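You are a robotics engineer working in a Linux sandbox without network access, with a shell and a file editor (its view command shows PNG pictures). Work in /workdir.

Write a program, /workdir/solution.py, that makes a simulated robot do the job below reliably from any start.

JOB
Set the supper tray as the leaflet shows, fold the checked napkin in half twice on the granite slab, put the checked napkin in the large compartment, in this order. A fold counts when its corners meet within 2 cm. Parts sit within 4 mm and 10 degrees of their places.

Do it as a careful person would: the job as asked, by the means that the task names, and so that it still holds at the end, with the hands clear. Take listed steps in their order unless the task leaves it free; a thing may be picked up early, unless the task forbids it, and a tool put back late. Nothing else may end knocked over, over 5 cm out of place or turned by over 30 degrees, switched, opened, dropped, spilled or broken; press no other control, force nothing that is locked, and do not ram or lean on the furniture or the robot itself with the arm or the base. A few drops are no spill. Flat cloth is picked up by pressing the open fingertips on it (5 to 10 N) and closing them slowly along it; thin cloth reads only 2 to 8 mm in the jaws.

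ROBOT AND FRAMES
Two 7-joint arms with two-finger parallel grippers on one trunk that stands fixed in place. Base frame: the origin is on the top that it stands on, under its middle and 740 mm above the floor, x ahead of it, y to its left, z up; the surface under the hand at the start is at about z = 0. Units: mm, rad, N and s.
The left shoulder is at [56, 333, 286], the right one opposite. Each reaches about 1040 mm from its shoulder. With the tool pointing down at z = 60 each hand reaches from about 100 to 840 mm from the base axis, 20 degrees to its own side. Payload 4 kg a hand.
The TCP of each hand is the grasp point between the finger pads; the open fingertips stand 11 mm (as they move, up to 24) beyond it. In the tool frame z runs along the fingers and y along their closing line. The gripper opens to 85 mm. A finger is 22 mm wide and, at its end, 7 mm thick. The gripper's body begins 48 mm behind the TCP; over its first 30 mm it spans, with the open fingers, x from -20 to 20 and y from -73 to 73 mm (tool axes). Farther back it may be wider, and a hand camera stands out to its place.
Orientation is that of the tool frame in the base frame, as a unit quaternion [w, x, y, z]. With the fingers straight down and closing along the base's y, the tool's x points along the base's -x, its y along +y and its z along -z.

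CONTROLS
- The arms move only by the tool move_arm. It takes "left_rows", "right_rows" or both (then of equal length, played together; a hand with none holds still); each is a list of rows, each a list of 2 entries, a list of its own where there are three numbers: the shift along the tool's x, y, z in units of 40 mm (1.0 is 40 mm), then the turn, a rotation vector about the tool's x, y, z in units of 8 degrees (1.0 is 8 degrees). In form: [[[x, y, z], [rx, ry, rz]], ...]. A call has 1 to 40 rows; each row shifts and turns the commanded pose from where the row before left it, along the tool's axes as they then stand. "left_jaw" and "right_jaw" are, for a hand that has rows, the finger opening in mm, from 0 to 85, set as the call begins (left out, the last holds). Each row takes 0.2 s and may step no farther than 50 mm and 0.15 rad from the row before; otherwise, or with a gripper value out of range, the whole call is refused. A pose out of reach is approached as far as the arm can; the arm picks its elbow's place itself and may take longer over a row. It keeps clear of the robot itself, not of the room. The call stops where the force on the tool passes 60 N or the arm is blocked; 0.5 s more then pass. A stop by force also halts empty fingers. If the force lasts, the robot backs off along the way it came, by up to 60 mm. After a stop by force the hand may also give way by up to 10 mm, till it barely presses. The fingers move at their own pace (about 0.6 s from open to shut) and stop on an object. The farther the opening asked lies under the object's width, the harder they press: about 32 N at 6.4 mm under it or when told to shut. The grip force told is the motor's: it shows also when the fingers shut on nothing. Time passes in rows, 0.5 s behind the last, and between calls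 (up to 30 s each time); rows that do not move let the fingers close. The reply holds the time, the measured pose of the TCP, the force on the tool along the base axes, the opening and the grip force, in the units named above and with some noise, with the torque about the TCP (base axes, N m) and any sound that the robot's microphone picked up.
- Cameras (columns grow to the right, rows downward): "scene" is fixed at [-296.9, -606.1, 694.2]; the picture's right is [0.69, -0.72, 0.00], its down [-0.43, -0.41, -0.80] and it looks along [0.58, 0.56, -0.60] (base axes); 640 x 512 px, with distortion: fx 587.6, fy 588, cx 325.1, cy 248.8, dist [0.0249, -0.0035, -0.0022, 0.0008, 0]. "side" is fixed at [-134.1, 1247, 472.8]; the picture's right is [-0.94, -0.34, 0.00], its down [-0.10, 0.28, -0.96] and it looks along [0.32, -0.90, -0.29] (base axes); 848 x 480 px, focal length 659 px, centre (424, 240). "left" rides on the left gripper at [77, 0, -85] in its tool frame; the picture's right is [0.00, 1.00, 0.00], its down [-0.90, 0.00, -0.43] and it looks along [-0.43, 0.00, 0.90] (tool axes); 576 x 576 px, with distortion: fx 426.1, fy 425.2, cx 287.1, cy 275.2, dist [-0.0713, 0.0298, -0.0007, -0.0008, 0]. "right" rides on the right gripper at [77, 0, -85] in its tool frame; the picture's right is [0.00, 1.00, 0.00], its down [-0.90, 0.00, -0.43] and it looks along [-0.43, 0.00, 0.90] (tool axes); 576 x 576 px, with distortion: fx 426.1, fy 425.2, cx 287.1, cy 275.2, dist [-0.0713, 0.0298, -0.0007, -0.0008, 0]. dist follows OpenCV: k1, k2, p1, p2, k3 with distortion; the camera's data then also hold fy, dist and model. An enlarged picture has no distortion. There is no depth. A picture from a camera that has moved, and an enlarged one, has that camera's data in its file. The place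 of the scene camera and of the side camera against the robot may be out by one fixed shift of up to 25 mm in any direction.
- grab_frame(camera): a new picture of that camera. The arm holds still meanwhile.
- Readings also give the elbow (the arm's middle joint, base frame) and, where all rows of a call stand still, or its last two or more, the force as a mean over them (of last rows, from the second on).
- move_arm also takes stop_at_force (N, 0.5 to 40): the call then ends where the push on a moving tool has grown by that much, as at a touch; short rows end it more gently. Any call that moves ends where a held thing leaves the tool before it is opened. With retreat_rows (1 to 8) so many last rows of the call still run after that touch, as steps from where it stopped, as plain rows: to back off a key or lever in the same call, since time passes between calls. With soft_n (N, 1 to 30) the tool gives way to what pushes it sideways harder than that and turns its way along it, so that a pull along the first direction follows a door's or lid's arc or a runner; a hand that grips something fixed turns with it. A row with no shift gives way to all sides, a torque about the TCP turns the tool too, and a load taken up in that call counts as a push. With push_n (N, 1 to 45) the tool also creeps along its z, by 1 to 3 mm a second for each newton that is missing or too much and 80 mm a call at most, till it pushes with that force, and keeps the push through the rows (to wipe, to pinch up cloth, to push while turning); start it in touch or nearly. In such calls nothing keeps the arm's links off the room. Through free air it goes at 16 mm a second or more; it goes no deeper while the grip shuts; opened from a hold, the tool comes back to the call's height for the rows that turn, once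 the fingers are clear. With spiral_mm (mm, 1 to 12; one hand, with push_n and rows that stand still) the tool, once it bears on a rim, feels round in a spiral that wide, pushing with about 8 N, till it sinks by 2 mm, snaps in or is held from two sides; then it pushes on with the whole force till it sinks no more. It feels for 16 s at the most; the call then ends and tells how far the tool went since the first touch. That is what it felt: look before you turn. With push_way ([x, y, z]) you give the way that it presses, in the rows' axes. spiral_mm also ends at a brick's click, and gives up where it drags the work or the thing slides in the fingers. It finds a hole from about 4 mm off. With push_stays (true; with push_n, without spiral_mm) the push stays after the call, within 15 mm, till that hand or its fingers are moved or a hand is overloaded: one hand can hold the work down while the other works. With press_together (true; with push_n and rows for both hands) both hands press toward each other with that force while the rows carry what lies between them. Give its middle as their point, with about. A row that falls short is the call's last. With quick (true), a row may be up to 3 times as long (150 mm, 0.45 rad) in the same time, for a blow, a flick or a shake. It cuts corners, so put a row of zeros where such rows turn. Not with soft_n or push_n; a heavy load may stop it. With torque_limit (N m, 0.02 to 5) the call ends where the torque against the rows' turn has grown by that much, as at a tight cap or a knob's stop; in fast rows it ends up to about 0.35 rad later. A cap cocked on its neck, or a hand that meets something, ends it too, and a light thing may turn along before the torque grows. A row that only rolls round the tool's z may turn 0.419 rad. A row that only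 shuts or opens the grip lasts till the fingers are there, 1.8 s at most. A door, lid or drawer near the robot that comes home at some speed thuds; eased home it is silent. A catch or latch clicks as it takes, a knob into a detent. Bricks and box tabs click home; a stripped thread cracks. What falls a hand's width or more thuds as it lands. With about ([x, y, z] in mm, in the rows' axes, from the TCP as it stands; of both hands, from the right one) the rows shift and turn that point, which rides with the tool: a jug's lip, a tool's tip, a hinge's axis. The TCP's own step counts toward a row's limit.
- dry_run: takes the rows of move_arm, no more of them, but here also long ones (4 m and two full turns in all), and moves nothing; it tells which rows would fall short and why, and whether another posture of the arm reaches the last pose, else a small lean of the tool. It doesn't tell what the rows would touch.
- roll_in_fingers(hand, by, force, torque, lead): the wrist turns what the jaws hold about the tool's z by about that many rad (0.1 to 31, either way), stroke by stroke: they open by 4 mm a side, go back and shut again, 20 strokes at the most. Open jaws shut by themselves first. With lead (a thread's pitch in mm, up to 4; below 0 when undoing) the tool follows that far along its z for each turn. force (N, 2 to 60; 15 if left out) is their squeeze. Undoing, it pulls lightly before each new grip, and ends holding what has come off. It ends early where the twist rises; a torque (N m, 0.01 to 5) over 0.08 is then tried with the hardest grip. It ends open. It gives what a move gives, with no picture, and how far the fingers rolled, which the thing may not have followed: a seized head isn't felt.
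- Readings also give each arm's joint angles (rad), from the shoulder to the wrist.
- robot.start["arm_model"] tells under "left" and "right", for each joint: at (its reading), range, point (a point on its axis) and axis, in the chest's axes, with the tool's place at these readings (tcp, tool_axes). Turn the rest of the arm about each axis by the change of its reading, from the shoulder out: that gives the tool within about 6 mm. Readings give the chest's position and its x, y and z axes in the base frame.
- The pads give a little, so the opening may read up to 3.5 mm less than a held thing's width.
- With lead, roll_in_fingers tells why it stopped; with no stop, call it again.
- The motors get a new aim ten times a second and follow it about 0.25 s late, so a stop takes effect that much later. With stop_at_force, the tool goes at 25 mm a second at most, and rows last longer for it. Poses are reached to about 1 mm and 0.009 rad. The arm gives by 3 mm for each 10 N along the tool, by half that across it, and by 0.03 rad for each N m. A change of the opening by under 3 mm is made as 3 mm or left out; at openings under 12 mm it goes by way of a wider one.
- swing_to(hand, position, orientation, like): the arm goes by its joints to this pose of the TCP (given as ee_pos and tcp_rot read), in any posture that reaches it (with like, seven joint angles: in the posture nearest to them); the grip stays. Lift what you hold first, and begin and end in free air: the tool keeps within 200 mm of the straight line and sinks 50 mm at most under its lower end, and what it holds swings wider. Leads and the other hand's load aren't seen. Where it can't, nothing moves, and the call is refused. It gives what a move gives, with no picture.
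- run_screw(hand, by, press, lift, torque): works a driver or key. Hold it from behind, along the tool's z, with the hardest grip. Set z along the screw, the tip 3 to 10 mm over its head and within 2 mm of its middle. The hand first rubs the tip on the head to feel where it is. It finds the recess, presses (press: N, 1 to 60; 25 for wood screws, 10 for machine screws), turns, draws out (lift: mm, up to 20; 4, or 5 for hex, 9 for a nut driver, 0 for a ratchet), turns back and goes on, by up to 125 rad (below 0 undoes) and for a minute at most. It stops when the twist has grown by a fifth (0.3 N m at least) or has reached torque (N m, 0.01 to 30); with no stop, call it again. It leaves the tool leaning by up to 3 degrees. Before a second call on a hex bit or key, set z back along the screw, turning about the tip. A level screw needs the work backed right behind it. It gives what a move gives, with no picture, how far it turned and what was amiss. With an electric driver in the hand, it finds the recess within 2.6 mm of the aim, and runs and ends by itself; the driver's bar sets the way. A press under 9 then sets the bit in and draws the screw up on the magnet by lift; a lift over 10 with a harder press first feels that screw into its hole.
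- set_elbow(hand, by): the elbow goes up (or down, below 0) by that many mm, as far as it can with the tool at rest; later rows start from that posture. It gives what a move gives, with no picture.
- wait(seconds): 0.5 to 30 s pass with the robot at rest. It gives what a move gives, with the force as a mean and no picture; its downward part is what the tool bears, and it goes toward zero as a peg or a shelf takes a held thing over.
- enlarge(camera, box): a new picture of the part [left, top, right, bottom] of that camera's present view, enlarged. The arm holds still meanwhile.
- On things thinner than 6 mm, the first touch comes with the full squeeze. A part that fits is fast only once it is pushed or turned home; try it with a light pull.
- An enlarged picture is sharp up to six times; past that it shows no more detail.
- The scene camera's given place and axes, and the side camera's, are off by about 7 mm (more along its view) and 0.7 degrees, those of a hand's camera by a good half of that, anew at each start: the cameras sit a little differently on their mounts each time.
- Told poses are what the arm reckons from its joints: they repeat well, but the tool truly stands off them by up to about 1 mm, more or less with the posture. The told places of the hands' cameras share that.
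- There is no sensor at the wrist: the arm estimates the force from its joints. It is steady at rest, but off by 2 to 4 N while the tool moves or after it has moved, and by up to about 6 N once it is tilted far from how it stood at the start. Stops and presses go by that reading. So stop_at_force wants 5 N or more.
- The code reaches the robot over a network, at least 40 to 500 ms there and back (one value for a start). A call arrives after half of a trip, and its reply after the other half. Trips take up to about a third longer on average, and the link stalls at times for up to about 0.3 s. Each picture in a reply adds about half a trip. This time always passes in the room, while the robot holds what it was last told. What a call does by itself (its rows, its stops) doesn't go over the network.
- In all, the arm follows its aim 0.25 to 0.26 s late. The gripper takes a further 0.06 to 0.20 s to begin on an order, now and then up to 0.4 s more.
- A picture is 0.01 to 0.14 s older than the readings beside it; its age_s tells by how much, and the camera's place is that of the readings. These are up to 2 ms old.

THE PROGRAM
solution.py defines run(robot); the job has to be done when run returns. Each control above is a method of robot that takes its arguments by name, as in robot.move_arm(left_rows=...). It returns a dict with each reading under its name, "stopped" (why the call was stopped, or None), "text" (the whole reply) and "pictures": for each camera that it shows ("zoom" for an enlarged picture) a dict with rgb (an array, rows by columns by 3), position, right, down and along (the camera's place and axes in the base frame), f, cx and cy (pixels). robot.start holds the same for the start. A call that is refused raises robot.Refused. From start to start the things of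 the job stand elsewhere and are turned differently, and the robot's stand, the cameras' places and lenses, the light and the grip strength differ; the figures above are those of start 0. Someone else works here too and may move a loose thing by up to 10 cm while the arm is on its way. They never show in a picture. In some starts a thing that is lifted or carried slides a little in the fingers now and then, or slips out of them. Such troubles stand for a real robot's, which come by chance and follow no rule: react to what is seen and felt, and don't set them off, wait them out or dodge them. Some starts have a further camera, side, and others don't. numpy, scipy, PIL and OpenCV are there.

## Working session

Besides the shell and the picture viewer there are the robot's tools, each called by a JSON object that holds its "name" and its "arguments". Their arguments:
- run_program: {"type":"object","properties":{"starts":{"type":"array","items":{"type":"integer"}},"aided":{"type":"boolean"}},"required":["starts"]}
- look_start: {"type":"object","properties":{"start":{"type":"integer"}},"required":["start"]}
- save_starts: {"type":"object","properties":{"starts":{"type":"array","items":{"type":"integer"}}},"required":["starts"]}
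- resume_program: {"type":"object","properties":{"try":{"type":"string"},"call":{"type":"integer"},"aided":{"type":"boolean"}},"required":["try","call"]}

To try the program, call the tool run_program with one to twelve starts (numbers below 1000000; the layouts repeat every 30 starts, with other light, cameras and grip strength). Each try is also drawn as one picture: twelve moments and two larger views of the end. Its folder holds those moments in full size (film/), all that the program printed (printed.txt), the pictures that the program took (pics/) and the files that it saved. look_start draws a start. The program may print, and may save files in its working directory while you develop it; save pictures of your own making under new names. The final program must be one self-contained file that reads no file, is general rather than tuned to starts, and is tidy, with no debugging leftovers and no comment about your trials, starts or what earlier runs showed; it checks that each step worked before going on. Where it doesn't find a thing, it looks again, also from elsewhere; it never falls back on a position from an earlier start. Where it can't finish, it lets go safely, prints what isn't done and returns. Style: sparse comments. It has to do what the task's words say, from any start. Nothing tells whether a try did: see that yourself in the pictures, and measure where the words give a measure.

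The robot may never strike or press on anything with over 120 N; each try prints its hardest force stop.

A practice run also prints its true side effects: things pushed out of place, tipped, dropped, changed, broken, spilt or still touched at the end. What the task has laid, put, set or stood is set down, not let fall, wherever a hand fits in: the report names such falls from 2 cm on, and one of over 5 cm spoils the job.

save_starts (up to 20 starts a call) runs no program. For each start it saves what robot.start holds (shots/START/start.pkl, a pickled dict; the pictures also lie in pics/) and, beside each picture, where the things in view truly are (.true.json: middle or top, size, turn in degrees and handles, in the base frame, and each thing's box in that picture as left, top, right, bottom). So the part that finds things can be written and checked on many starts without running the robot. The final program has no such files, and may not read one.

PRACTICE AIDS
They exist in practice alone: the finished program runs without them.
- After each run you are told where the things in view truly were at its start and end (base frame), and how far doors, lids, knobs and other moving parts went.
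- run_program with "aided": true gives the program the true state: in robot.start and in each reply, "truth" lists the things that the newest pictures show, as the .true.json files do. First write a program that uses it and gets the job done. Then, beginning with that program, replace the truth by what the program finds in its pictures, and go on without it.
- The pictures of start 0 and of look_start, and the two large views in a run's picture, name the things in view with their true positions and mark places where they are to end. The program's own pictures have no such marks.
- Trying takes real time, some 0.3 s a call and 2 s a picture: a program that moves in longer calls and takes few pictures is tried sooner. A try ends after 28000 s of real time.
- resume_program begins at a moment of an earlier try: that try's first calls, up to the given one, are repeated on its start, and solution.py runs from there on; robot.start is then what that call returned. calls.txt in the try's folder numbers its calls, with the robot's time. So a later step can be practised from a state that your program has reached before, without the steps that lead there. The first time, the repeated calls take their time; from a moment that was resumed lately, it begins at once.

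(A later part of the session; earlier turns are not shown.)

```bash
cd /workdir; cat dev/d_parts.py dev/xp.py dev/x22.py tmp/build2.sh
```

```text
class Part:
    """A round part. Its pose is the middle of its foot and its turn."""

    rim, period, under, pitches = 0.0, None, (), (0, 15, 30)

    def __init__(self, name, profile, grip, tint, shades=None):
        """grip: the fingertips' height, the width between them and the opening to come with.
        tint: the mix of colours in which it stands out; shades: the bounds of its two hues."""
        self.name, self.profile, self.tint, self.shades = name, profile, np.float32(tint), shades
        self.tips, self.width, self.opening = grip
        self.radius, self.top = np.max(profile, axis=0)
        self.shape = np.array([r * way(a) + z * UP for r, z in profile for a in range(0, 360, 10)])
        self.pose, self.placed, self.bias = None, False, np.zeros(3)

    def body(self, pose=None):
        p, r = pose or self.pose
        return p + self.shape @ r.T

    def posts(self):
        return [(self.pose[0], max(r0, r1), self.pose[0][2] + z)
                for (r0, _), (r1, z) in zip(self.profile, self.profile[1:])]

    def grip_yaws(self):
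        return range(0, 360, 15)

    def edges(self, view, pose):
        """Points of the part that show as its outline, and the outward normals in the picture."""
        pixels = view.project(self.body(pose))
        hull = cv2.convexHull(pixels.astype(np.float32), returnPoints=False)[:, 0]
        hull = np.append(hull, hull[0])
        run = np.append(0, np.cumsum(np.linalg.norm(np.diff(pixels[hull], axis=0), axis=1)))
        points = np.stack([np.interp(np.arange(100) / 100 * run[-1], run, c) for c in self.shape[hull].T], axis=1)
        pixels = view.project(pose[0] + points @ pose[1].T)
        along = np.roll(pixels, -1, axis=0) - np.roll(pixels, 1, axis=0)
        return points, along[:, ::-1] * [1, -1] / np.maximum(np.linalg.norm(along, axis=1), 1e-6)[:, None]

    def turned(self, view, pose):
        """The pose, with a turn about the part's axis where marks show it."""
        return pose

    def guesses(self, view, centre, half, level):
        """Poses at which a patch of its colour and size shows."""
        points = grid(at(centre, level + 0.6 * self.top), 0, half, 3)
        rgb, free = view.sample(points, view.balanced(1.0)) + 0.01, view.sample(points, view.free) > 0
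        (a, b), (a0, a1, b0, b1) = hues(rgb), self.shades
        votes = np.float32((a > a0) & (a < a1) & (b > b0) & (b < b1) & (rgb.max(axis=-1) > 0.35) & free)
        away = np.linalg.norm(grid(np.zeros(3), 0, 75, 3), axis=-1) - self.radius
        inside, around = away < -2, np.abs(away - 24) < 8
        score = cv2.filter2D(votes, -1, inside / inside.sum() - 1.5 * around / around.sum()) - 0.25
        return [(at(points[i], level), np.eye(3)) for i in peaks(score, 3, 15)]


class Cup(Part):
    """The soup cup; it is held by its wall and seen by its light rim."""

    rim, pitches = 39.0, (0, 15, 30, 42)

    def edges(self, view, pose):
        out = np.array([way(a) for a in range(0, 360, 6)])
        points = np.vstack([40.7 * out, 37.8 * out]) + self.top * UP
        return points, view.across(pose[0] + points @ pose[1].T, np.vstack([out, -out]) @ pose[1].T, pose[1][:, 2])[1]


class Cover(Part):
    under = ("cup",)


class Pot(Part):
    """A salt or pepper pot; its x runs toward one of its three holes."""

    def turned(self, view, pose):
        top = pose[0] + self.top * pose[1][:, 2]
        light = np.log(view.sample(grid(top, 0, 11, 0.25), view.colours()[..., 0]))
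        dark = ndimage.gaussian_filter(light, 9) - ndimage.gaussian_filter(light, 2.5)
        scores = []
        for yaw in range(120):
            holes = [np.rint(44 + 22 * way(yaw + a)).astype(int) for a in (0, 120, 240)]
            three = np.array([dark[i - 9:i + 10, j - 9:j + 10] for i, j, _ in holes])
            scores.append(np.max(three.min(axis=0) + three.mean(axis=0)))
        if max(scores) < 0.12:
            return pose
        self.period = 120
        return pose[0], turn(pose[1][:, 2], (np.argmax(scores) - heading(pose[1][:, 0]) + 60) % 120 - 60) @ pose[1]


class Spoon(Part):
    """The spoon; its x runs toward the bowl."""

    period, pitches = 360, (0, 15, 30, 40)

    def __init__(self):
        super().__init__("spoon", [(8, 0), (8, 12)], (2, 11.5, 30), (0, 0.35, 0.65))
        hollow = [[62.3 + 23.3 * c, 17.3 * s, 12, *-unit([c / 26, s / 20, 0])] for c, s, _ in map(way, range(0, 360, 12))]
        bowl = [[62.3 + 26.2 * c, 20 * s, 12, *unit([c / 26, s / 20, 0])] for c, s, _ in map(way, range(-156, 157, 12))]
        sides = [[x, s * np.interp(x, [-86, 34], [6.9, 4.4]), 11, 0, s, 0] for s in (1, -1) for x in range(-82, 31, 4)]
        end = [[-85.3, y, 11, -1, 0, 0] for y in (-4, -2, 0, 2, 4)]
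        self.outline, self.normals = np.hsplit(np.array(hollow + bowl + sides + end), 2)
        self.shape = np.vstack([self.outline[30::2], self.outline[30::2] * [1, 1, 0]])

    def posts(self):
        p, r = self.pose
        return [(p + x * r[:, 0], 26 if x > 50 else 12, p[2] + 13) for x in (60, 20, -5, -30, -55, -78)]

    def grip_yaws(self):
        return heading(self.pose[1][:, 0]) + np.array([0, 180])

    def edges(self, view, pose):
        return self.outline, view.across(pose[0] + self.outline @ pose[1].T, self.normals @ pose[1].T, pose[1][:, 2])[1]

    def guesses(self, view, centre, half, level):
        """Poses at which a dark oval shows with a light handle leading to it."""
        points = grid(at(centre, level + 11), 0, half, 1.5)
        rgb, free = view.sample(points, view.balanced(0.7)) + 0.01, view.sample(points, view.free)
        wooden = cv2.dilate(np.uint8(np.hypot(*hues(rgb)) < 0.25), disc(1)) * cv2.erode(free, disc(1))
        slope = np.stack(np.gradient(np.log(rgb @ self.tint)), axis=-1)
        slope *= (wooden / (np.linalg.norm(slope, axis=-1) + 0.04))[..., None]
        outline, handle = (self.outline - [62.3, 0, 0]) / 1.5, self.outline[:, 0] < 34
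        padded, ovals = np.pad(slope, ((20, 20), (20, 20), (0, 0))), np.zeros(free.shape)
        for r in (turn(UP, yaw) for yaw in range(0, 180, 15)):
            cells, normals = np.rint(outline[:30] @ r.T).astype(int) + 20, np.float32(self.normals[:30] @ r.T)
            falls = [padded[i:i + len(free), j:j + len(free)] @ -n[:2] for (i, j, _), n in zip(cells, normals)]
            ovals = np.maximum(ovals, np.mean(falls, axis=0))
        turns, found = np.array([turn(UP, yaw).T for yaw in range(360)]), []
        for i, j in peaks(ovals, 8, 12):
            cells = np.float32(outline @ turns + [i, j, 0])
            falls = -np.sum(cv2.remap(slope, cells[..., 1], cells[..., 0], cv2.INTER_LINEAR)
                            * (self.normals @ turns)[..., :2], axis=-1)
            sides = falls[:, handle].mean(axis=1)
            r = turns[np.argmax(sides)].T
            found.append((sides.max() + ovals[i, j], at(points[i, j] - 62.3 * r[:, 0], level), r))
        return [f[1:] for f in sorted(found, key=lambda f: -f[0])[:2] if f[0] > 0.55]


def make_parts():
    pot = [(16.6, 0), (16.1, 19), (13.6, 49), (11.3, 54)]
    return [Cup("cup", [(30.7, 0), (30.7, 9), (41, 27), (41, 68)], (42, 4, 30), (0, 0, 0.7), (-0.42, -0.08, -0.55, -0.17)),
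            Cover("cover", [(36, 0), (42, 8), (42, 11), (11, 18), (11, 34)], (20, 21, 44), (-1.3, 0, 1), (-9, -0.4, -9, -0.55)),
            Part("dish", [(19.8, 0), (23, 16), (26, 32)], (15, 51, 72), (-1, 1.3, -0.3), (-9, -0.35, -0.15, 9)),
            Pot("salt", pot, (15, 32, 54), (0.5, 0.5, -1), (-0.25, 0.25, 0.5, 9)),
            Pot("pepper", pot, (15, 32, 54), (1, -1.1, 0), (0.5, 9, -9, 9)), Spoon()]


def fit_part(view, part, pose, give, pivot=None):
    """The pose that suits the picture, and the share of the part's outline that is met.
    give: how far it may be off, in shifts (mm) and turns (degrees) of the pivot's frame."""
    image, give = view.balanced() @ part.tint, np.array(give, float)
    pivot = pivot or (pose[0], np.eye(3))
    held, scale = compose(inverse(pivot), pose), view.focal[0] / norm(pose[0] - view.position)

    def placed(x):
        change = give[:3] * x[:3], Rotation.from_rotvec(np.radians(give[3:] * x[3:])).as_matrix()
        return compose(compose(pivot, change), held)

    def shown(x, points):
        p, r = placed(x)
        return view.project(p + points @ r.T)

    points, across = part.edges(view, pose)
    counts = np.where(give[:3] > 1, np.clip(give[:3] * scale, 2, 20), 0).astype(int)
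    shifts = np.array(list(product(*(np.arange(-n, n + 1) * 2.5 / max(n, 1) for n in counts))))
    world = pose[0] + points @ pose[1].T + (shifts * give[:3] @ pivot[1].T)[:, None]
    soft = cv2.GaussianBlur(image, (0, 0), 0.6 + 0.35 * scale)
    slope = np.stack(np.gradient(soft)[::-1], axis=-1) * view.free[..., None]
    slope /= np.linalg.norm(slope, axis=-1, keepdims=True) + 0.012
    score = np.clip(-np.sum(view.sample(world, slope) * across, axis=-1), 0, None) ** 2
    x = np.append(shifts[np.argmax(score.mean(axis=1) * (1 - 0.015 * np.sum(shifts ** 2, axis=1)))], np.zeros(3))

    for reach in np.array([2.5, 1.6, 1.0, 1.0]) * (1 + 0.7 * scale):
        points, across = part.edges(view, placed(x))
        pixels, steep = find_edges(view, image, shown(x, points), across, reach)
        use = steep > max(0.01, 0.15 * np.percentile(steep, 85))
        for _ in range(4):
            here = shown(x, points)
            miss = np.sum((here - pixels) * across, axis=1) / (0.7 + 0.5 * scale)
            jac = np.array([np.sum((shown(x + d, points) - here) * across, axis=1) for d in 0.01 * np.eye(6)])
            jac *= 100 / (0.7 + 0.5 * scale)
            weight = use / (1 + 3 * miss ** 2)
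            x = x - np.linalg.solve(jac * weight @ jac.T + np.eye(6), jac @ (weight * miss) + x)
    return placed(x), float(np.sum(use & (np.abs(miss) < 1.1)) / max(np.sum(steep != 0), 0.45 * len(points)))


def find_part(views, part, room, near=None):
    """The best fit of the part anywhere in the views, or round a point."""
    fits = [(None, 0.0)]
    for view in views:
        centre, half = (view.locate(view.centre, 0), 420) if near is None else (near, 210)
        for p, r in part.guesses(view, centre, half, 0):
            if room.distance(at(p, 30), room.posts) > 0:
                fits.append(fit_part(view, part, (at(p, room.level(p)), r), (5, 5, 0, 0, 0, 3)))
    return max(fits, key=lambda fit: fit[1])
NAMES = dict(cup='soup cup', cover='soup cup cover', dish='relish dish', salt='salt pot', pepper='pepper pot', spoon='beech soup spoon')
COUNT = [0]; LAST = {}; HELD = [None]; TAG = ['']
_logged2 = Hand.call
def tpose(n):
    t = TRUTH[NAMES[n]]; return at(t['centre'], t['foot_top_z'][0]), turn(UP, t['yaw'] + 90)
def _watch(self, control, **k):
    try: r = _logged2(self, control, **k)
    except self.robot.Refused as e: log('LOC refused', control, e); raise
    COUNT[0] += 1
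    if r.get('stopped') and 'stop_at_force' not in k: log('LOC stopped', r['stopped'])
    if 'spiral_mm' in k: log('LOC spiral', [l for l in r['text'].split('\n') if 'spiral' in l or 'touch' in l or 'felt' in l])
    for n, t in TRUTH.items():
        if 'centre' not in t or n in ('empanada', 'checked napkin'): continue
        s = np.array([*t['centre'], t.get('yaw', 0), t.get('tilt', 0)], float)
        if HELD[0] and n == NAMES[HELD[0]]: pass
        elif n in LAST and (norm((s - LAST[n])[:3]) > 2.5 or s[4] - LAST[n][4] > 3): log('LOC moved', n, LAST[n], s, 'call', COUNT[0], control, self.pose[0])
        LAST[n] = s
    return r
Hand.call = _watch
_picture = Hand.picture
def _tagged(self):
    v = _picture(self)
    with open('views.pkl', 'ab') as f: pickle.dump(dict(tag=TAG[0], call=COUNT[0], side=self.side, pose=self.pose, gap=self.gap, mount=self.mount, wood=self.wood, truth=dict(TRUTH), tray=self.room.tray), f)
    return v
Hand.picture = _tagged
def trace(owner, name, show=None, tag=True):
    f = getattr(owner, name) if owner else globals()[name]
    def g(*a, **k):
        old = TAG[0]; part = next((x for x in a if isinstance(x, Part)), None) or next((x.part for x in a if isinstance(x, Move)), None)
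        if tag: TAG[0] = name + (' ' + part.name if part else '')
        if name == 'put': HELD[0] = part.name
        try: r = f(*a, **k)
        except Trouble as e: log('LOC trouble in', name, e); raise
        finally:
            TAG[0] = old
            if name == 'put': HELD[0] = None
        if show:
            text = show(r, part, *a)
            if text is not None: log('LOC', name, part.name if part else '', text, '#%d' % COUNT[0])
        return r
    setattr(owner, name, g) if owner else globals().__setitem__(name, g)
def err(part): return (part.pose[0] - tpose(part.name)[0]) if NAMES[part.name] in TRUTH else None
trace(Table, 'overview'); trace(Table, 'use', lambda r, p, T, h: (h.side, T.room.tray, h.mount) if r else None)
trace(Table, 'survey', lambda r, p, T, o: ([l[0] for l in T.room.leaflets], [(q.name, q.pose[0][:2]) for q in T.parts]))
trace(Table, 'look_for'); trace(Table, 'take', lambda r, p, T, m: None if r else (r, m.hand.gap, err(p))); trace(Table, 'put', lambda r, p, T, m: None if r else r)
trace(Table, 'sits', lambda r, p, T, h, _, high=0: (r, 'high %.1f' % high, 'off', (p.pose[0] - T.place_of(p))[:2], 'lean', p.pose[1][:2, 2]*57, 'true', NAMES[p.name] in TRUTH and (tpose(p.name)[0] - T.place_of(p), TRUTH[NAMES[p.name]]['tilt'], TRUTH[NAMES[p.name]]['yaw'])))
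trace(Table, 'see_tray', lambda r, p, T, h, v: r - T.room.tray if norm(r - T.room.tray) > 2.5 or norm(r - T.room.tray) == 0 else None, False)
trace(Hand, 'travel', None, False)
trace(None, 'plan_move', lambda r, p, *a: None if r else 'none')
def run(robot):
    for x in robot.start.get('truth', []): TRUTH[x['name']] = x
    T = Table(robot); T.survey(0)
    for part in T.parts: T.set_part(part)
    TAG[0] = 'end'; T.hands[0].look_at(at(T.room.tray, 12), 440); log('LOC done', T.hands[0].readings['time'])
#!/bin/bash
cd /workdir; cat dev/[a-h]_*.py dev/xn.py dev/xp.py dev/$1.py > solution.py
```

```bash
cd /workdir; cat dev/b_view.py dev/c_cloth.py
```

```text
class View:
    """A picture from a hand's camera, with the camera's place and lens."""

    def __init__(self, picture, hand):
        self.hand = hand
        self.rgb = np.ascontiguousarray(picture["rgb"], np.uint8)
        axes = np.array([picture["right"], picture["down"], picture["along"]], float)
        self.told = np.array(picture["position"], float), Rotation.from_matrix(axes.T).as_matrix()
        self.focal = np.array([picture["f"], picture.get("fy", picture["f"])], float)
        self.centre = np.array([picture["cx"], picture["cy"]], float) - 0.5
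        self.dist = np.array(picture.get("dist", np.zeros(5)), float)
        self.seat(hand.mount)
        self.free = np.ones(self.rgb.shape[:2], np.uint8)
        for box in hand_boxes(hand.gap)[:7]:
            corners = (np.array(list(product(*box))) - CAMERA) @ CAMERA_AXES
            self.hide(corners @ self.told[1].T + self.told[0], 9)
        self.free = cv2.erode(self.free, disc(1), borderValue=0)

    def hide(self, points, margin=4):
        """Leaves out what a convex body covers."""
        if ((points - self.position) @ self.axes[:, 2]).min() > 5:
            hull = cv2.convexHull(self.project(points).astype(np.int32))
            cv2.fillConvexPoly(self.free, hull, 0)
            cv2.polylines(self.free, [hull], True, 0, 2 * margin)

    def seat(self, mount):
        """Corrects the told place by a shift and a turn (degrees) in the camera's axes."""
        self.position = self.told[0] + self.told[1] @ mount[:3]
        self.axes = self.told[1] @ Rotation.from_rotvec(np.radians(mount[3:])).as_matrix()

    def project(self, points):
        local = (np.asarray(points, float) - self.position) @ self.axes
        xy = local[..., :2] / np.maximum(local[..., 2:], 1.0)
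        x, y = xy[..., 0], xy[..., 1]
        r2 = np.minimum(x * x + y * y, 1.6)
        k1, k2, p1, p2, k3 = self.dist
        radial = 1 + r2 * (k1 + r2 * (k2 + r2 * k3))
        bent = np.stack([x * radial + 2 * p1 * x * y + p2 * (r2 + 2 * x * x),
                         y * radial + 2 * p2 * x * y + p1 * (r2 + 2 * y * y)], axis=-1)
        return np.clip(bent * self.focal + self.centre, -9999, 9999)

    def rays(self, pixels):
        flat = ((np.asarray(pixels, float) - self.centre) / self.focal).reshape(-1, 1, 2)
        xy = cv2.undistortPoints(flat, np.eye(3), self.dist).reshape(np.shape(pixels))
        return np.concatenate([xy, np.ones_like(xy[..., :1])], axis=-1) @ self.axes.T

    def locate(self, pixels, z):
        """Where the pixels' rays meet the level z."""
        rays = self.rays(pixels)
        return self.position + rays * ((z - self.position[2]) / np.minimum(rays[..., 2:], -1e-3))

    def sample(self, points, image=None):
        image = self.rgb if image is None else image
        pixels = self.project(points).astype(np.float32)
        return cv2.remap(image, pixels[..., 0], pixels[..., 1], cv2.INTER_LINEAR)

    def colours(self, blur=0.6):
        return cv2.GaussianBlur(self.rgb.astype(np.float32), (0, 0), blur) + 1

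    def balanced(self, blur=0.6):
        """The colours as shares of the table's."""
        return self.colours(blur) / self.hand.wood

    def across(self, points, normals, axis=UP):
        """The pixels of edges that lie square to `axis`, and their normals in the picture."""
        pixels = self.project(points)
        tangents = self.project(points + np.cross(axis, normals)) - pixels
        across = tangents[:, ::-1] * [1, -1] / np.maximum(np.linalg.norm(tangents, axis=1), 1e-6)[:, None]
        return pixels, across * np.sign(np.sum((self.project(points + normals) - pixels) * across, axis=1))[:, None]


def hues(rgb):
    """Red against green and green against blue."""
    return np.log(rgb[..., 0] / rgb[..., 1]), np.log(rgb[..., 1] / rgb[..., 2])


def wood_colour(views):
    """The commonest warm colour, which is the table's."""
    rgb = np.vstack([view.colours(1.5)[view.free > 0][::7] for view in views])
    a, b = hues(rgb)
    near = (a > 0.1) & (a < 0.6) & (b > 0.33) & (b < 1.0) & (rgb[:, 1] > 0.5 * np.percentile(rgb[:, 1], 80))
    for _ in range(4):
        near = (np.hypot(a - np.median(a[near]), b - np.median(b[near])) < 0.12) & (rgb[:, 1] > 45)
    return np.median(rgb[near], axis=0)


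def grid(centre, yaw, half, step=1.0):
    """Points on the level of `centre`; rows run along `yaw`, columns across it."""
    a, b = (np.arange(-h, h + step / 2, step) for h in np.broadcast_to(half, 2))
    return centre + a[:, None, None] * way(yaw) + b[None, :, None] * way(yaw + 90)


def find_edges(view, image, pixels, across, reach):
    """Where `image` falls most steeply along each normal, and how steeply (0 where it is hidden)."""
    steps = np.arange(-reach - 2, reach + 2.1, 0.5)
    line = (pixels[:, None] + steps[:, None] * across[:, None]).astype(np.float32)
    seen, profile = (cv2.remap(i, line[..., 0], line[..., 1], cv2.INTER_LINEAR) for i in (view.free, image))
    fall = -2 * ndimage.gaussian_filter1d(profile, 1.5, order=1, axis=1, mode="nearest")
    best = np.argmax((fall * (1 - 0.4 * (steps / (reach + 1)) ** 2))[:, 3:-3], axis=1) + 3
    rows = np.arange(len(best))
    a, b, c = (fall[rows, best + k] for k in (-1, 0, 1))
    offset = steps[best] + 0.5 * np.clip(0.5 * (a - c) / np.minimum(a - 2 * b + c, -1e-6), -1, 1)
    return pixels + offset[:, None] * across, b * seen[rows, best] * seen[:, len(steps) // 2]


def tray_edges():
    """Top edges of the rim and the rings, their outward normals and which side is light."""
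    edges = []
    for sign, t in product((1, -1), np.linspace(-0.97, 0.97, 50)):
        edges.append([sign * TRAY[0], t * TRAY[1], TRAY[2], sign, 0, 0, -1])
        edges.append([t * TRAY[0], sign * TRAY[1], TRAY[2], 0, sign, 0, -1])
    for (x, y, radius), angle in product(RINGS.values(), range(0, 360, 10)):
        edges.append([*(at((x, y), RING_TOP) + radius * way(angle)), *way(angle), 1])
        edges.append([*(at((x, y), RING_TOP) + (radius - 4.3) * way(angle)), *-way(angle), 1])
    edges = np.array(edges)
    return edges[:, :3], edges[:, 3:6], edges[:, 6:]


def fit_tray(views, place, mount, calibrate, reaches=(14, 8, 5, 3, 2)):
    """The tray's (x, y, yaw), the camera's seat on its mount, and the share of edges met."""
    points, normals, light = tray_edges()
    images = []
    for view in views:
        rgb = view.colours()
        images.append((rgb[..., 1] - 0.8 * rgb[..., 2]) * 2 / np.percentile(rgb[view.free > 0, 1], 70))

    def placed(x):
        for view in views:
            view.seat(x[3:] if calibrate else mount)
        return points @ turn(UP, x[2]).T + at(x, 0)

    def misses(x):
        world = placed(x)
        parts = [np.sum((view.project(world[use]) - pixels) * across, axis=1)
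                 for view, (use, pixels, across) in zip(views, found)]
        return np.concatenate(parts + [x[3:] / [1.5, 1.5, 1.5, 0.15, 0.15, 0.15] if calibrate else (x - place) * [0.5, 0.5, 4]])

    x = np.concatenate([place, mount]) if calibrate else np.array(place, float)
    for reach in reaches:
        world, outward, found, expected = placed(x), normals @ turn(UP, x[2]).T, [], 0
        for view, image in zip(views, images):
            pixels, across = view.across(world, outward * light)
            pixels, steep = find_edges(view, image, pixels, across, reach)
            bare = (np.sum((world - view.position) * outward, axis=1) > 0) & (steep != 0)
            use = bare & (steep > 0.035)
            expected += bare.sum()
            found.append((use, pixels[use], across[use]))
        if sum(f[0].sum() for f in found) < 20:
            return np.array(place, float), mount, 0.0
        x = least_squares(misses, x, loss="soft_l1" if reach > 5 else "cauchy", f_scale=reach / 4, max_nfev=15).x
    return x[:3], x[3:] if calibrate else mount, float(np.sum(np.abs(misses(x)[:-3]) < 1.3) / expected)


def mosaic(views, points):
    """The table seen from above, each spot from the nearest view; NaN where none shows it."""
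    nearest, plan = np.full(points.shape[:2], np.inf), np.full(points.shape, np.nan, np.float32)
    for view in views:
        distance = np.where(view.sample(points, view.free) > 0, np.linalg.norm(points - view.position, axis=-1), np.inf)
        plan[distance < nearest] = view.sample(points, view.balanced(1.0))[distance < nearest]
        nearest = np.minimum(nearest, distance)
    return plan


def peaks(score, count, apart):
    """Indices of the highest local maxima."""
    tops = np.argwhere((score >= ndimage.maximum_filter(score, apart)) & (score > 0))
    return [tuple(i) for i in tops[np.argsort(-score[tuple(tops.T)])[:count]]]


def spot_tray(views):
    """Guesses (x, y, yaw) at the tray, the best first: a dark oblong with four light rings."""
    points = grid(at((400, 0), TRAY[2]), 0, (519, 1200), 3)
    light = np.log(np.clip(np.nan_to_num(mosaic(views, points)[..., 1], nan=0.7), 0.25, 1.0))
    found = []
    for yaw in range(0, 360, 4):
        local = grid(np.zeros(3), -yaw, 237, 3)
        beyond = np.max(np.abs(local[..., :2]) - TRAY[:2], axis=-1)
        rings = np.min([np.abs(np.hypot(local[..., 0] - x, local[..., 1] - y) - r + 2) for x, y, r in RINGS.values()], 0)
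        pairs = (np.abs(beyond - 10) < 8, np.abs(beyond + 10) < 8), (rings < 4, (np.abs(rings - 10) < 4) & (beyond < 0))
        rim, ring = (cv2.filter2D(light, -1, a / a.sum() - b / b.sum()) for a, b in pairs)
        score = np.minimum(rim, 3 * ring) + ring
        found += [(score[i], np.array([*points[i][:2], wrap(yaw)])) for i in peaks(score, 2, 40)]
    return [place for _, place in sorted(found, key=lambda f: -f[0])[:6]]


def spot_leaflets(views, tray, known=()):
    """The feet of the leaflets that stand behind the tray: the middle and the way they face from."""
    found = [(0.46, *leaflet) for leaflet in known]
    for yaw in tray[2] + np.arange(-8, 9, 2):
        points = grid(at(tray, 4) + 240 * way(yaw), yaw, (90, 1100), 2)
        rgb = np.nan_to_num(mosaic(views, points), nan=1.0)
        a, b = hues(rgb)
        paper = ndimage.minimum_filter(np.clip(-b / 0.25, 0, 1) * (a < -0.05) * (rgb[..., 1] > 0.4), (1, 7))
        bare = np.hypot(a, b) < 0.2
        foot = np.roll(ndimage.uniform_filter(paper, (3, 7)), -2, axis=0) * ndimage.maximum_filter(
            np.roll(bare, 3, axis=0), (5, 1))
        score = ndimage.uniform_filter(foot, (1, LEAFLET + 1), mode="constant")
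        score[:5] = score[-3:] = 0
        score *= np.abs(ndimage.uniform_filter(np.roll(1.0 * bare, 2, axis=0), (3, LEAFLET + 1))) ** 0.3
        found += [(score[i], at(points[i], 0), yaw) for i in peaks(score, 2, (200, LEAFLET))]
    leaflets = []
    for score, foot, yaw in sorted(found, key=lambda f: -f[0]):
        if score > 0.45 and all(norm(foot - other[0]) > 2 * LEAFLET for other in leaflets):
            leaflets.append((foot, yaw))
    return leaflets


def spot_napkin(views):
    points = grid(at((400, 0), SLAB_TOP), 0, (400, 1200), 4)
    a, b = hues(np.nan_to_num(mosaic(views, points), nan=1.0))
    red, white = (ndimage.gaussian_filter(1.0 * m, 4) for m in (a > 0.5, (b < -0.15) & (a < 0.1)))
    score = ndimage.gaussian_filter(np.minimum(np.minimum(red, white), 0.2), 24)
    return points[peaks(score, 1, 3)[0]] if score.max() > 0.06 else None


def spot_clutter(views, room, slab):
    """A map of the distance to other things that lie about, such as a board with food."""
    points = grid(at((400, 0), 12), 0, (400, 1200), 4)
    rgb = np.nan_to_num(mosaic(views, points), nan=1.0)
    odd = np.uint8((np.hypot(*hues(rgb)) > 0.17) & (np.minimum(rgb[..., 1], rgb[..., 2]) < 0.8))
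    odd *= (room.distance(points, ("table", "clutter")) > 30) & (np.linalg.norm(points - slab, axis=-1) > 290)
    odd = cv2.morphologyEx(cv2.morphologyEx(cv2.medianBlur(odd, 3), cv2.MORPH_CLOSE, disc(5)), cv2.MORPH_OPEN, disc(11))
    return points[0, 0, :2], 4, 4 * cv2.distanceTransform(1 - odd, cv2.DIST_L2, 3)


class Outline:
    """The napkin's outline: four sides, each a curve round a rectangle."""

    def __init__(self, centre, yaw, sides):
        self.sides = sides
        self.corners = []
        for k in range(4):
            (a, b), (c, d) = sides[k][[-8, -1]], sides[(k + 1) % 4][[7, 0]]
            ahead, back = unit(unit(b - a) + way(yaw + 90 * k + 90)), unit(unit(d - c) + way(yaw + 90 * k))
            self.corners.append(b + ahead * np.linalg.solve(np.array([ahead[:2], -back[:2]]).T, (d - b)[:2])[0])
        self.corners = np.array(self.corners)
        self.centre, self.yaw = centre, yaw
        self.points = np.concatenate([np.vstack([s, c]) for s, c in zip(sides, self.corners)])
        self.size = np.array([np.median(sides[k] @ way(yaw + 90 * k)) - np.median(sides[k + 2] @ way(yaw + 90 * k))
                              for k in (0, 1)])

    def edge(self, near, inward):
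        """The point of the outline that lies in line with `near` along `inward`."""
        side = self.sides[int(np.round(wrap(heading(-inward) - self.yaw) / 90)) % 4]
        aside = np.abs((side - near) @ np.cross(UP, inward))
        return near + inward * np.mean((side[aside < aside.min() + 9] - near) @ inward)


def see_napkin(view, near, half=270):
    """The outline of the checked cloth near a point, or None."""
    points = grid(near, 0, half)
    rgb, free = view.sample(points, view.colours(0.9)), view.sample(points, view.free) > 0
    red, green, blue = np.moveaxis(rgb + 1, -1, 0)
    checks = ((red - 2 * green + blue) / (red + green + blue) > 0.22) & (red > 1.9 * green) & (red > 40) & free
    checks = cv2.morphologyEx(checks.astype(np.uint8), cv2.MORPH_OPEN, disc(2))
    count, labels = cv2.connectedComponents(cv2.dilate(checks, disc(15)))
    if count < 2:
        return None
    cloth = checks * (labels == 1 + np.argmax(np.bincount(labels[checks > 0])[1:]))
    if cloth.sum() < 1500:
        return None
    middle, size, yaw = cv2.minAreaRect(points[cloth > 0][:, :2].astype(np.float32))
    centre, size = at(middle, near[2]), np.array(size) / 2

    # A colour table learnt inside and outside the red checks tells cloth from ground.
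    hull = cv2.fillConvexPoly(np.zeros_like(checks), cv2.convexHull(cv2.findNonZero(cloth)), 1)
    away = cv2.distanceTransform(1 - hull, cv2.DIST_L2, 3)
    shade = np.log(rgb + 1)
    cells = np.stack([(shade[..., 0] - shade[..., 1]) * 30 + 8, (shade[..., 1] - shade[..., 2]) * 30 + 12,
                      shade[..., 1] * 9 - 15], axis=-1)
    cells = np.ravel_multi_index(tuple(np.moveaxis(cells.astype(int), -1, 0)), (64, 40, 40), mode="clip")
    inside, outside = (ndimage.gaussian_filter(np.bincount(cells[m], minlength=102400).reshape(64, 40, 40)
                                               / max(m.sum(), 1), 1.0).ravel()
                       for m in ((hull > 0) & free, (away > 14) & (away < 45) & free))
    vote = ((inside - outside) / (inside + outside + 2e-6))[cells].astype(np.float32) * free

    sides, seen = [], []
    for k in range(4):
        out, depth, length = yaw + 90 * k, size[k % 2], size[1 - k % 2]
        band = grid(centre + (depth - 10) * way(out), out, (36, max(length - 12, 12)))
        cell = (band - points[0, 0]).astype(np.float32)
        votes = cv2.remap(vote, cell[..., 1], cell[..., 0], cv2.INTER_LINEAR)
        gain = ndimage.gaussian_filter1d(np.cumsum(votes, axis=0), 7, axis=1, mode="nearest")
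        best = ndimage.gaussian_filter1d(np.argmax(gain, axis=0) + 0.5, 4, mode="nearest")
        sides.append((band[0] + best[:, None] * way(out))[::3])
        seen.append(view.sample((sides[-1] + 4 * way(out))[None], view.free).mean())
    outline = Outline(centre, yaw, sides)
    outline.whole = min(seen) > 0.9
    return outline
```

```bash
cd /workdir; ls runs/ | grep 027; for s in 5462 5467; do echo == $s; grep LOC runs/027_start$s/log.txt | cut -c1-200 | head -50; done
```

```text
027_start5461
027_start5462
027_start5463
027_start5467
027_start5471
027_start5473
027_start5478
027_start5483
== 5462
LOC use  ('left', array([356.5, 200. ,   0.4]), array([-13.6,  -9.3, -15.1,  -1.5,   1.6,   0. ])) #26
LOC survey  ([array([548.1, 249.5,   0. ])], [('cup', array([263.6, 423.6])), ('cover', array([382.3, 395.6])), ('dish', array([493.5, 482.6])), ('salt', array([480.4, 567.4])), ('pepper', array([574.
LOC take cup (False, 30.7, array([-7. , -9.5,  0. ])) #30
LOC moved soup cup [ 270.  428.   34. -118.    0.] [ 263.  421.   34. -130.    1.] call 39 move_arm [266.6 458.8  71.2]
LOC see_tray  [0. 0. 0.] #41
LOC spiral ['the left tool went since the first touch: [-1.0, 0.5, -0.9]']
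LOC moved supper tray [356. 202.   9. -91.   0.] [354. 200.   9. -91.   0.] call 44 move_arm [484.1 320.7  76. ]
LOC see_tray  [0. 0. 0.] #48
LOC sits cup (False, 'high 2.2', 'off', array([-11. ,  -6.9]), 'lean', array([-0.6,  0.4]), 'true', (array([-0.8, -0.8,  0. ]), 0, -158.0)) #48
LOC put cup False #48
LOC moved soup cup [ 460.  288.   40. -158.    0.] [ 454.  280.   41. -166.    1.] call 59 move_arm [458.7 317.8  75.8]
LOC moved supper tray [354. 200.   9. -91.   0.] [349. 194.   9. -91.   0.] call 59 move_arm [458.7 317.8  75.8]
LOC see_tray  [0. 0. 0.] #61
LOC spiral ['the left tool went since the first touch: [2.5, -2.0, -0.4]']
LOC sits cup (False, 'high 12.4', 'off', array([0., 0.]), 'lean', array([-1.7,  0.2]), 'true', (array([-1.8, -4.8, -7. ]), 17, -161.0)) #68
LOC put cup False #68
LOC moved soup cup [ 459.  284.   47. -161.   17.] [ 460.  283.   53. -157.    9.] call 77 move_arm [458.5 320.6  80.2]
LOC see_tray  [0. 0. 0.] #79
LOC spiral ['the left tool went since the first touch: [3.2, 0.6, -0.9]']
LOC see_tray  [0. 0. 0.] #86
LOC sits cup (False, 'high 13.7', 'off', array([ 0.8, -9. ]), 'lean', array([-12. , -12.6]), 'true', (array([-2.8, -2.8, -9. ]), 18, -155.0)) #86
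LOC put cup False #86
LOC moved soup cup [ 458.  287.   48. -155.   17.] [ 456.  289.   53. -156.    6.] call 99 move_arm [453.9 327.3  83. ]
LOC see_tray  [0. 0. 0.] #101
LOC spiral ['the left tool went since the first touch: [1.4, -2.0, -0.9]']
LOC moved supper tray [348. 194.   9. -91.   0.] [349. 198.   9. -90.   0.] call 104 move_arm [463.2 325.6  81.7]
LOC sits cup (False, 'high 10.0', 'off', array([0., 0.]), 'lean', array([ -9.1, -17.2]), 'true', (array([-3.8, -2.8, -4. ]), 15, -160.0)) #108
LOC put cup False #108
LOC moved soup cup [ 457.  286.   46. -160.   15.] [ 455.  280.   50. -160.   12.] call 117 move_arm [453.4 318.   75.9]
LOC see_tray  [0. 0. 0.] #119
LOC spiral ['the left tool went since the first touch: [1.0, -2.3, -5.1]']
LOC moved supper tray [350. 197.   9. -91.   0.] [359. 202.   9. -90.   0.] call 122 move_arm [465.9 327.   72.5]
LOC sits cup (False, 'high 9.8', 'off', array([0., 0.]), 'lean', array([-8.2, -5.1]), 'true', (array([ 4.2,  0.2, -6. ]), 13, -161.0)) #126
LOC put cup False #126
LOC take cup (False, 29.6, array([-5.9, -6.7, 14.6])) #135
LOC moved soup cup [ 465.  289.   45. -161.   13.] [ 465.  283.   46. -159.   13.] call 144 move_arm [460.8 321.4  80.4]
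LOC moved supper tray [359. 202.   9. -90.   0.] [359. 198.   9. -91.   0.] call 144 move_arm [460.8 321.4  80.4]
LOC see_tray  [0. 0. 0.] #146
LOC stopped stopped in row 3 (left hand): it sank and bears again, or is held from two sides; the commanded pose is now the measured one
LOC spiral ['the left tool went since the first touch: [-6.2, -1.0, -6.7]']
LOC moved supper tray [359. 198.   9. -91.   0.] [361. 201.   9. -90.   0.] call 149 move_arm [461.3 328.1  78. ]
LOC see_tray  [0. 0. 0.] #153
LOC sits cup (False, 'high 14.7', 'off', array([  2.5, -13.5]), 'lean', array([-8.3,  2.6]), 'true', (array([ 4.2, -0.8, -3. ]), 7, -160.0)) #153
LOC put cup False #153
LOC moved soup cup [ 465.  288.   43. -160.    7.] [ 462.  280.   43. -162.    5.] call 164 move_arm [462.  318.6  78.6]
LOC moved supper tray [361. 201.   9. -90.   0.] [358. 195.   9. -91.   0.] call 164 move_arm [462.  318.6  78.6]
LOC see_tray  [0. 0. 0.] #166
LOC spiral ['the left tool went since the first touch: [2.9, -1.5, 0.0]']
LOC sits cup (False, 'high 18.6', 'off', array([0., 0.]), 'lean', array([-7.5,  1. ]), 'true', (array([ 9.2, -3.8, -8. ]), 20, -162.0)) #173
LOC put cup False #173
== 5467
LOC use  ('left', array([391.9, 233.6,  -0.2]), array([-11.7, -13.9,  -6. ,  -2.2,   1. ,  -0. ])) #25
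LOC survey  ([array([584., 281.,   0.])], [('cup', array([193.6, 394.4])), ('cover', array([352.6, 442.5])), ('dish', array([505.8, 451.5])), ('salt', array([465.5, 521. ])), ('pepper', array([549.4, 
LOC take cup (False, 30.1, array([-4.2, -9.3,  9.5])) #31
LOC moved soup cup [195. 393.  34. -91.   0.] [190. 383.  35. -77.   1.] call 40 move_arm [216.  353.3  77.7]
LOC see_tray  [0. 0. 0.] #42
LOC stopped stopped in row 3 (left hand): it sank and bears again, or is held from two sides; the commanded pose is now the measured one
LOC spiral ['the left tool went since the first touch: [-1.0, -1.9, -7.3]']
LOC see_tray  [-5.1 -2.6 -1.8] #49
LOC sits cup (False, 'high 4.2', 'off', array([-5.9,  3.1]), 'lean', array([-2.2, -7.1]), 'true', (array([1.8, 0.7, 0. ]), 0, -93.0)) #49
LOC put cup False #49
LOC moved soup cup [499. 322.  40. -93.   0.] [ 489.  318.   42. -109.    4.] call 60 move_arm [491.5 356.1  76.9]
LOC moved supper tray [393. 237.   9. -91.   0.] [385. 232.   9. -91.   0.] call 60 move_arm [491.5 356.1  76.9]
LOC see_tray  [0. 0. 0.] #62
LOC stopped stopped in row 3 (left hand): it sank and bears again, or is held from two sides; the commanded pose is now the measured one
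LOC spiral ['the left tool went since the first touch: [-1.8, 3.9, -9.0]']
LOC moved supper tray [385. 232.   9. -91.   0.] [390. 236.   9. -91.   0.] call 65 move_arm [494.7 364.5  75.4]
LOC see_tray  [0. 0. 0.] #69
LOC sits cup (False, 'high 3.7', 'off', array([-10. ,  -4.8]), 'lean', array([-2. , -0.2]), 'true', (array([-1.2,  2.7,  0. ]), 0, -102.0)) #69
LOC put cup False #69
LOC moved soup cup [ 496.  324.   40. -102.    0.] [ 488.  317.   41. -114.    2.] call 78 move_arm [487.  355.8  72. ]
LOC moved supper tray [390. 236.   9. -91.   0.] [383. 232.   9. -91.   0.] call 78 move_arm [487.  355.8  72. ]
LOC see_tray  [0. 0. 0.] #80
LOC stopped stopped in row 3 (left hand): it sank and bears again, or is held from two sides; the commanded pose is now the measured one
LOC spiral ['the left tool went since the first touch: [-0.7, -0.7, -9.4]']
LOC moved supper tray [382. 232.   9. -91.   0.] [389. 236.   9. -91.   0.] call 83 move_arm [497.5 359.9  70.8]
LOC see_tray  [0. 0. 0.] #87
LOC sits cup (False, 'high -0.9', 'off', array([-10.6,  -6.6]), 'lean', array([-1.9, -0.4]), 'true', (array([-1.2, -0.3,  0. ]), 0, -117.0)) #87
LOC put cup False #87
LOC moved soup cup [ 496.  321.   40. -117.    0.] [ 488.  316.   41. -130.    2.] call 96 move_arm [487.1 354.   71.9]
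LOC moved supper tray [389. 236.   9. -91.   0.] [381. 230.   9. -91.   0.] call 96 move_arm [487.1 354.   71.9]
LOC see_tray  [0. 0. 0.] #98
LOC spiral ['the left tool went since the first touch: [-1.9, -0.1, -1.3]']
LOC moved supper tray [381. 230.   9. -91.   0.] [384. 235.   9. -91.   0.] call 101 move_arm [496.  360.2  79.2]
LOC sits cup (False, 'high 7.5', 'off', array([0., 0.]), 'lean', array([-1.9, -0.5]), 'true', (array([-6.2,  0.7, -6. ]), 13, -129.0)) #105
LOC put cup False #105
LOC take cup (False, 29.6, array([-9. , -6. , 12.5])) #109
LOC moved soup cup [ 491.  322.   46. -129.   13.] [ 488.  317.   46. -134.   14.] call 118 move_arm [484.4 355.4  79.4]
LOC see_tray  [0. 0. 0.] #120
LOC spiral ['the left tool went since the first touch: [-5.6, -3.1, -4.8]']
LOC moved supper tray [384. 233.   9. -91.   0.] [389. 235.   9. -91.   0.] call 123 move_arm [502.5 358.1  80. ]
LOC sits cup (False, 'high 15.2', 'off', array([0., 0.]), 'lean', array([-9.,  1.]), 'true', (array([ 4.8, -2.3, -8. ]), 17, -132.0)) #127
LOC put cup False #127
LOC moved soup cup [ 502.  319.   47. -132.   17.] [ 506.  310.   48. -124.   15.] call 136 move_arm [501.8 348.8  80.4]
LOC moved supper tray [389. 235.   9. -91.   0.] [390. 228.   9. -92.   0.] call 136 move_arm [501.8 348.8  80.4]
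LOC see_tray  [0. 0. 0.] #138
LOC spiral ['the left tool went since the first touch: [-1.0, 0.4, -5.3]']
LOC moved supper tray [390. 228.   9. -92.   0.] [392. 236.   9. -91.   0.] call 141 move_arm [500.4 362.5  80.6]
LOC see_tray  [0. 0. 0.] #145
LOC sits cup (False, 'high 17.1', 'off', array([-0.1, -9.3]), 'lean', array([-12.4,   2.3]), 'true', (array([ 4.8,  1.7, -8. ]), 16, -129.0)) #145
LOC put cup False #145
```

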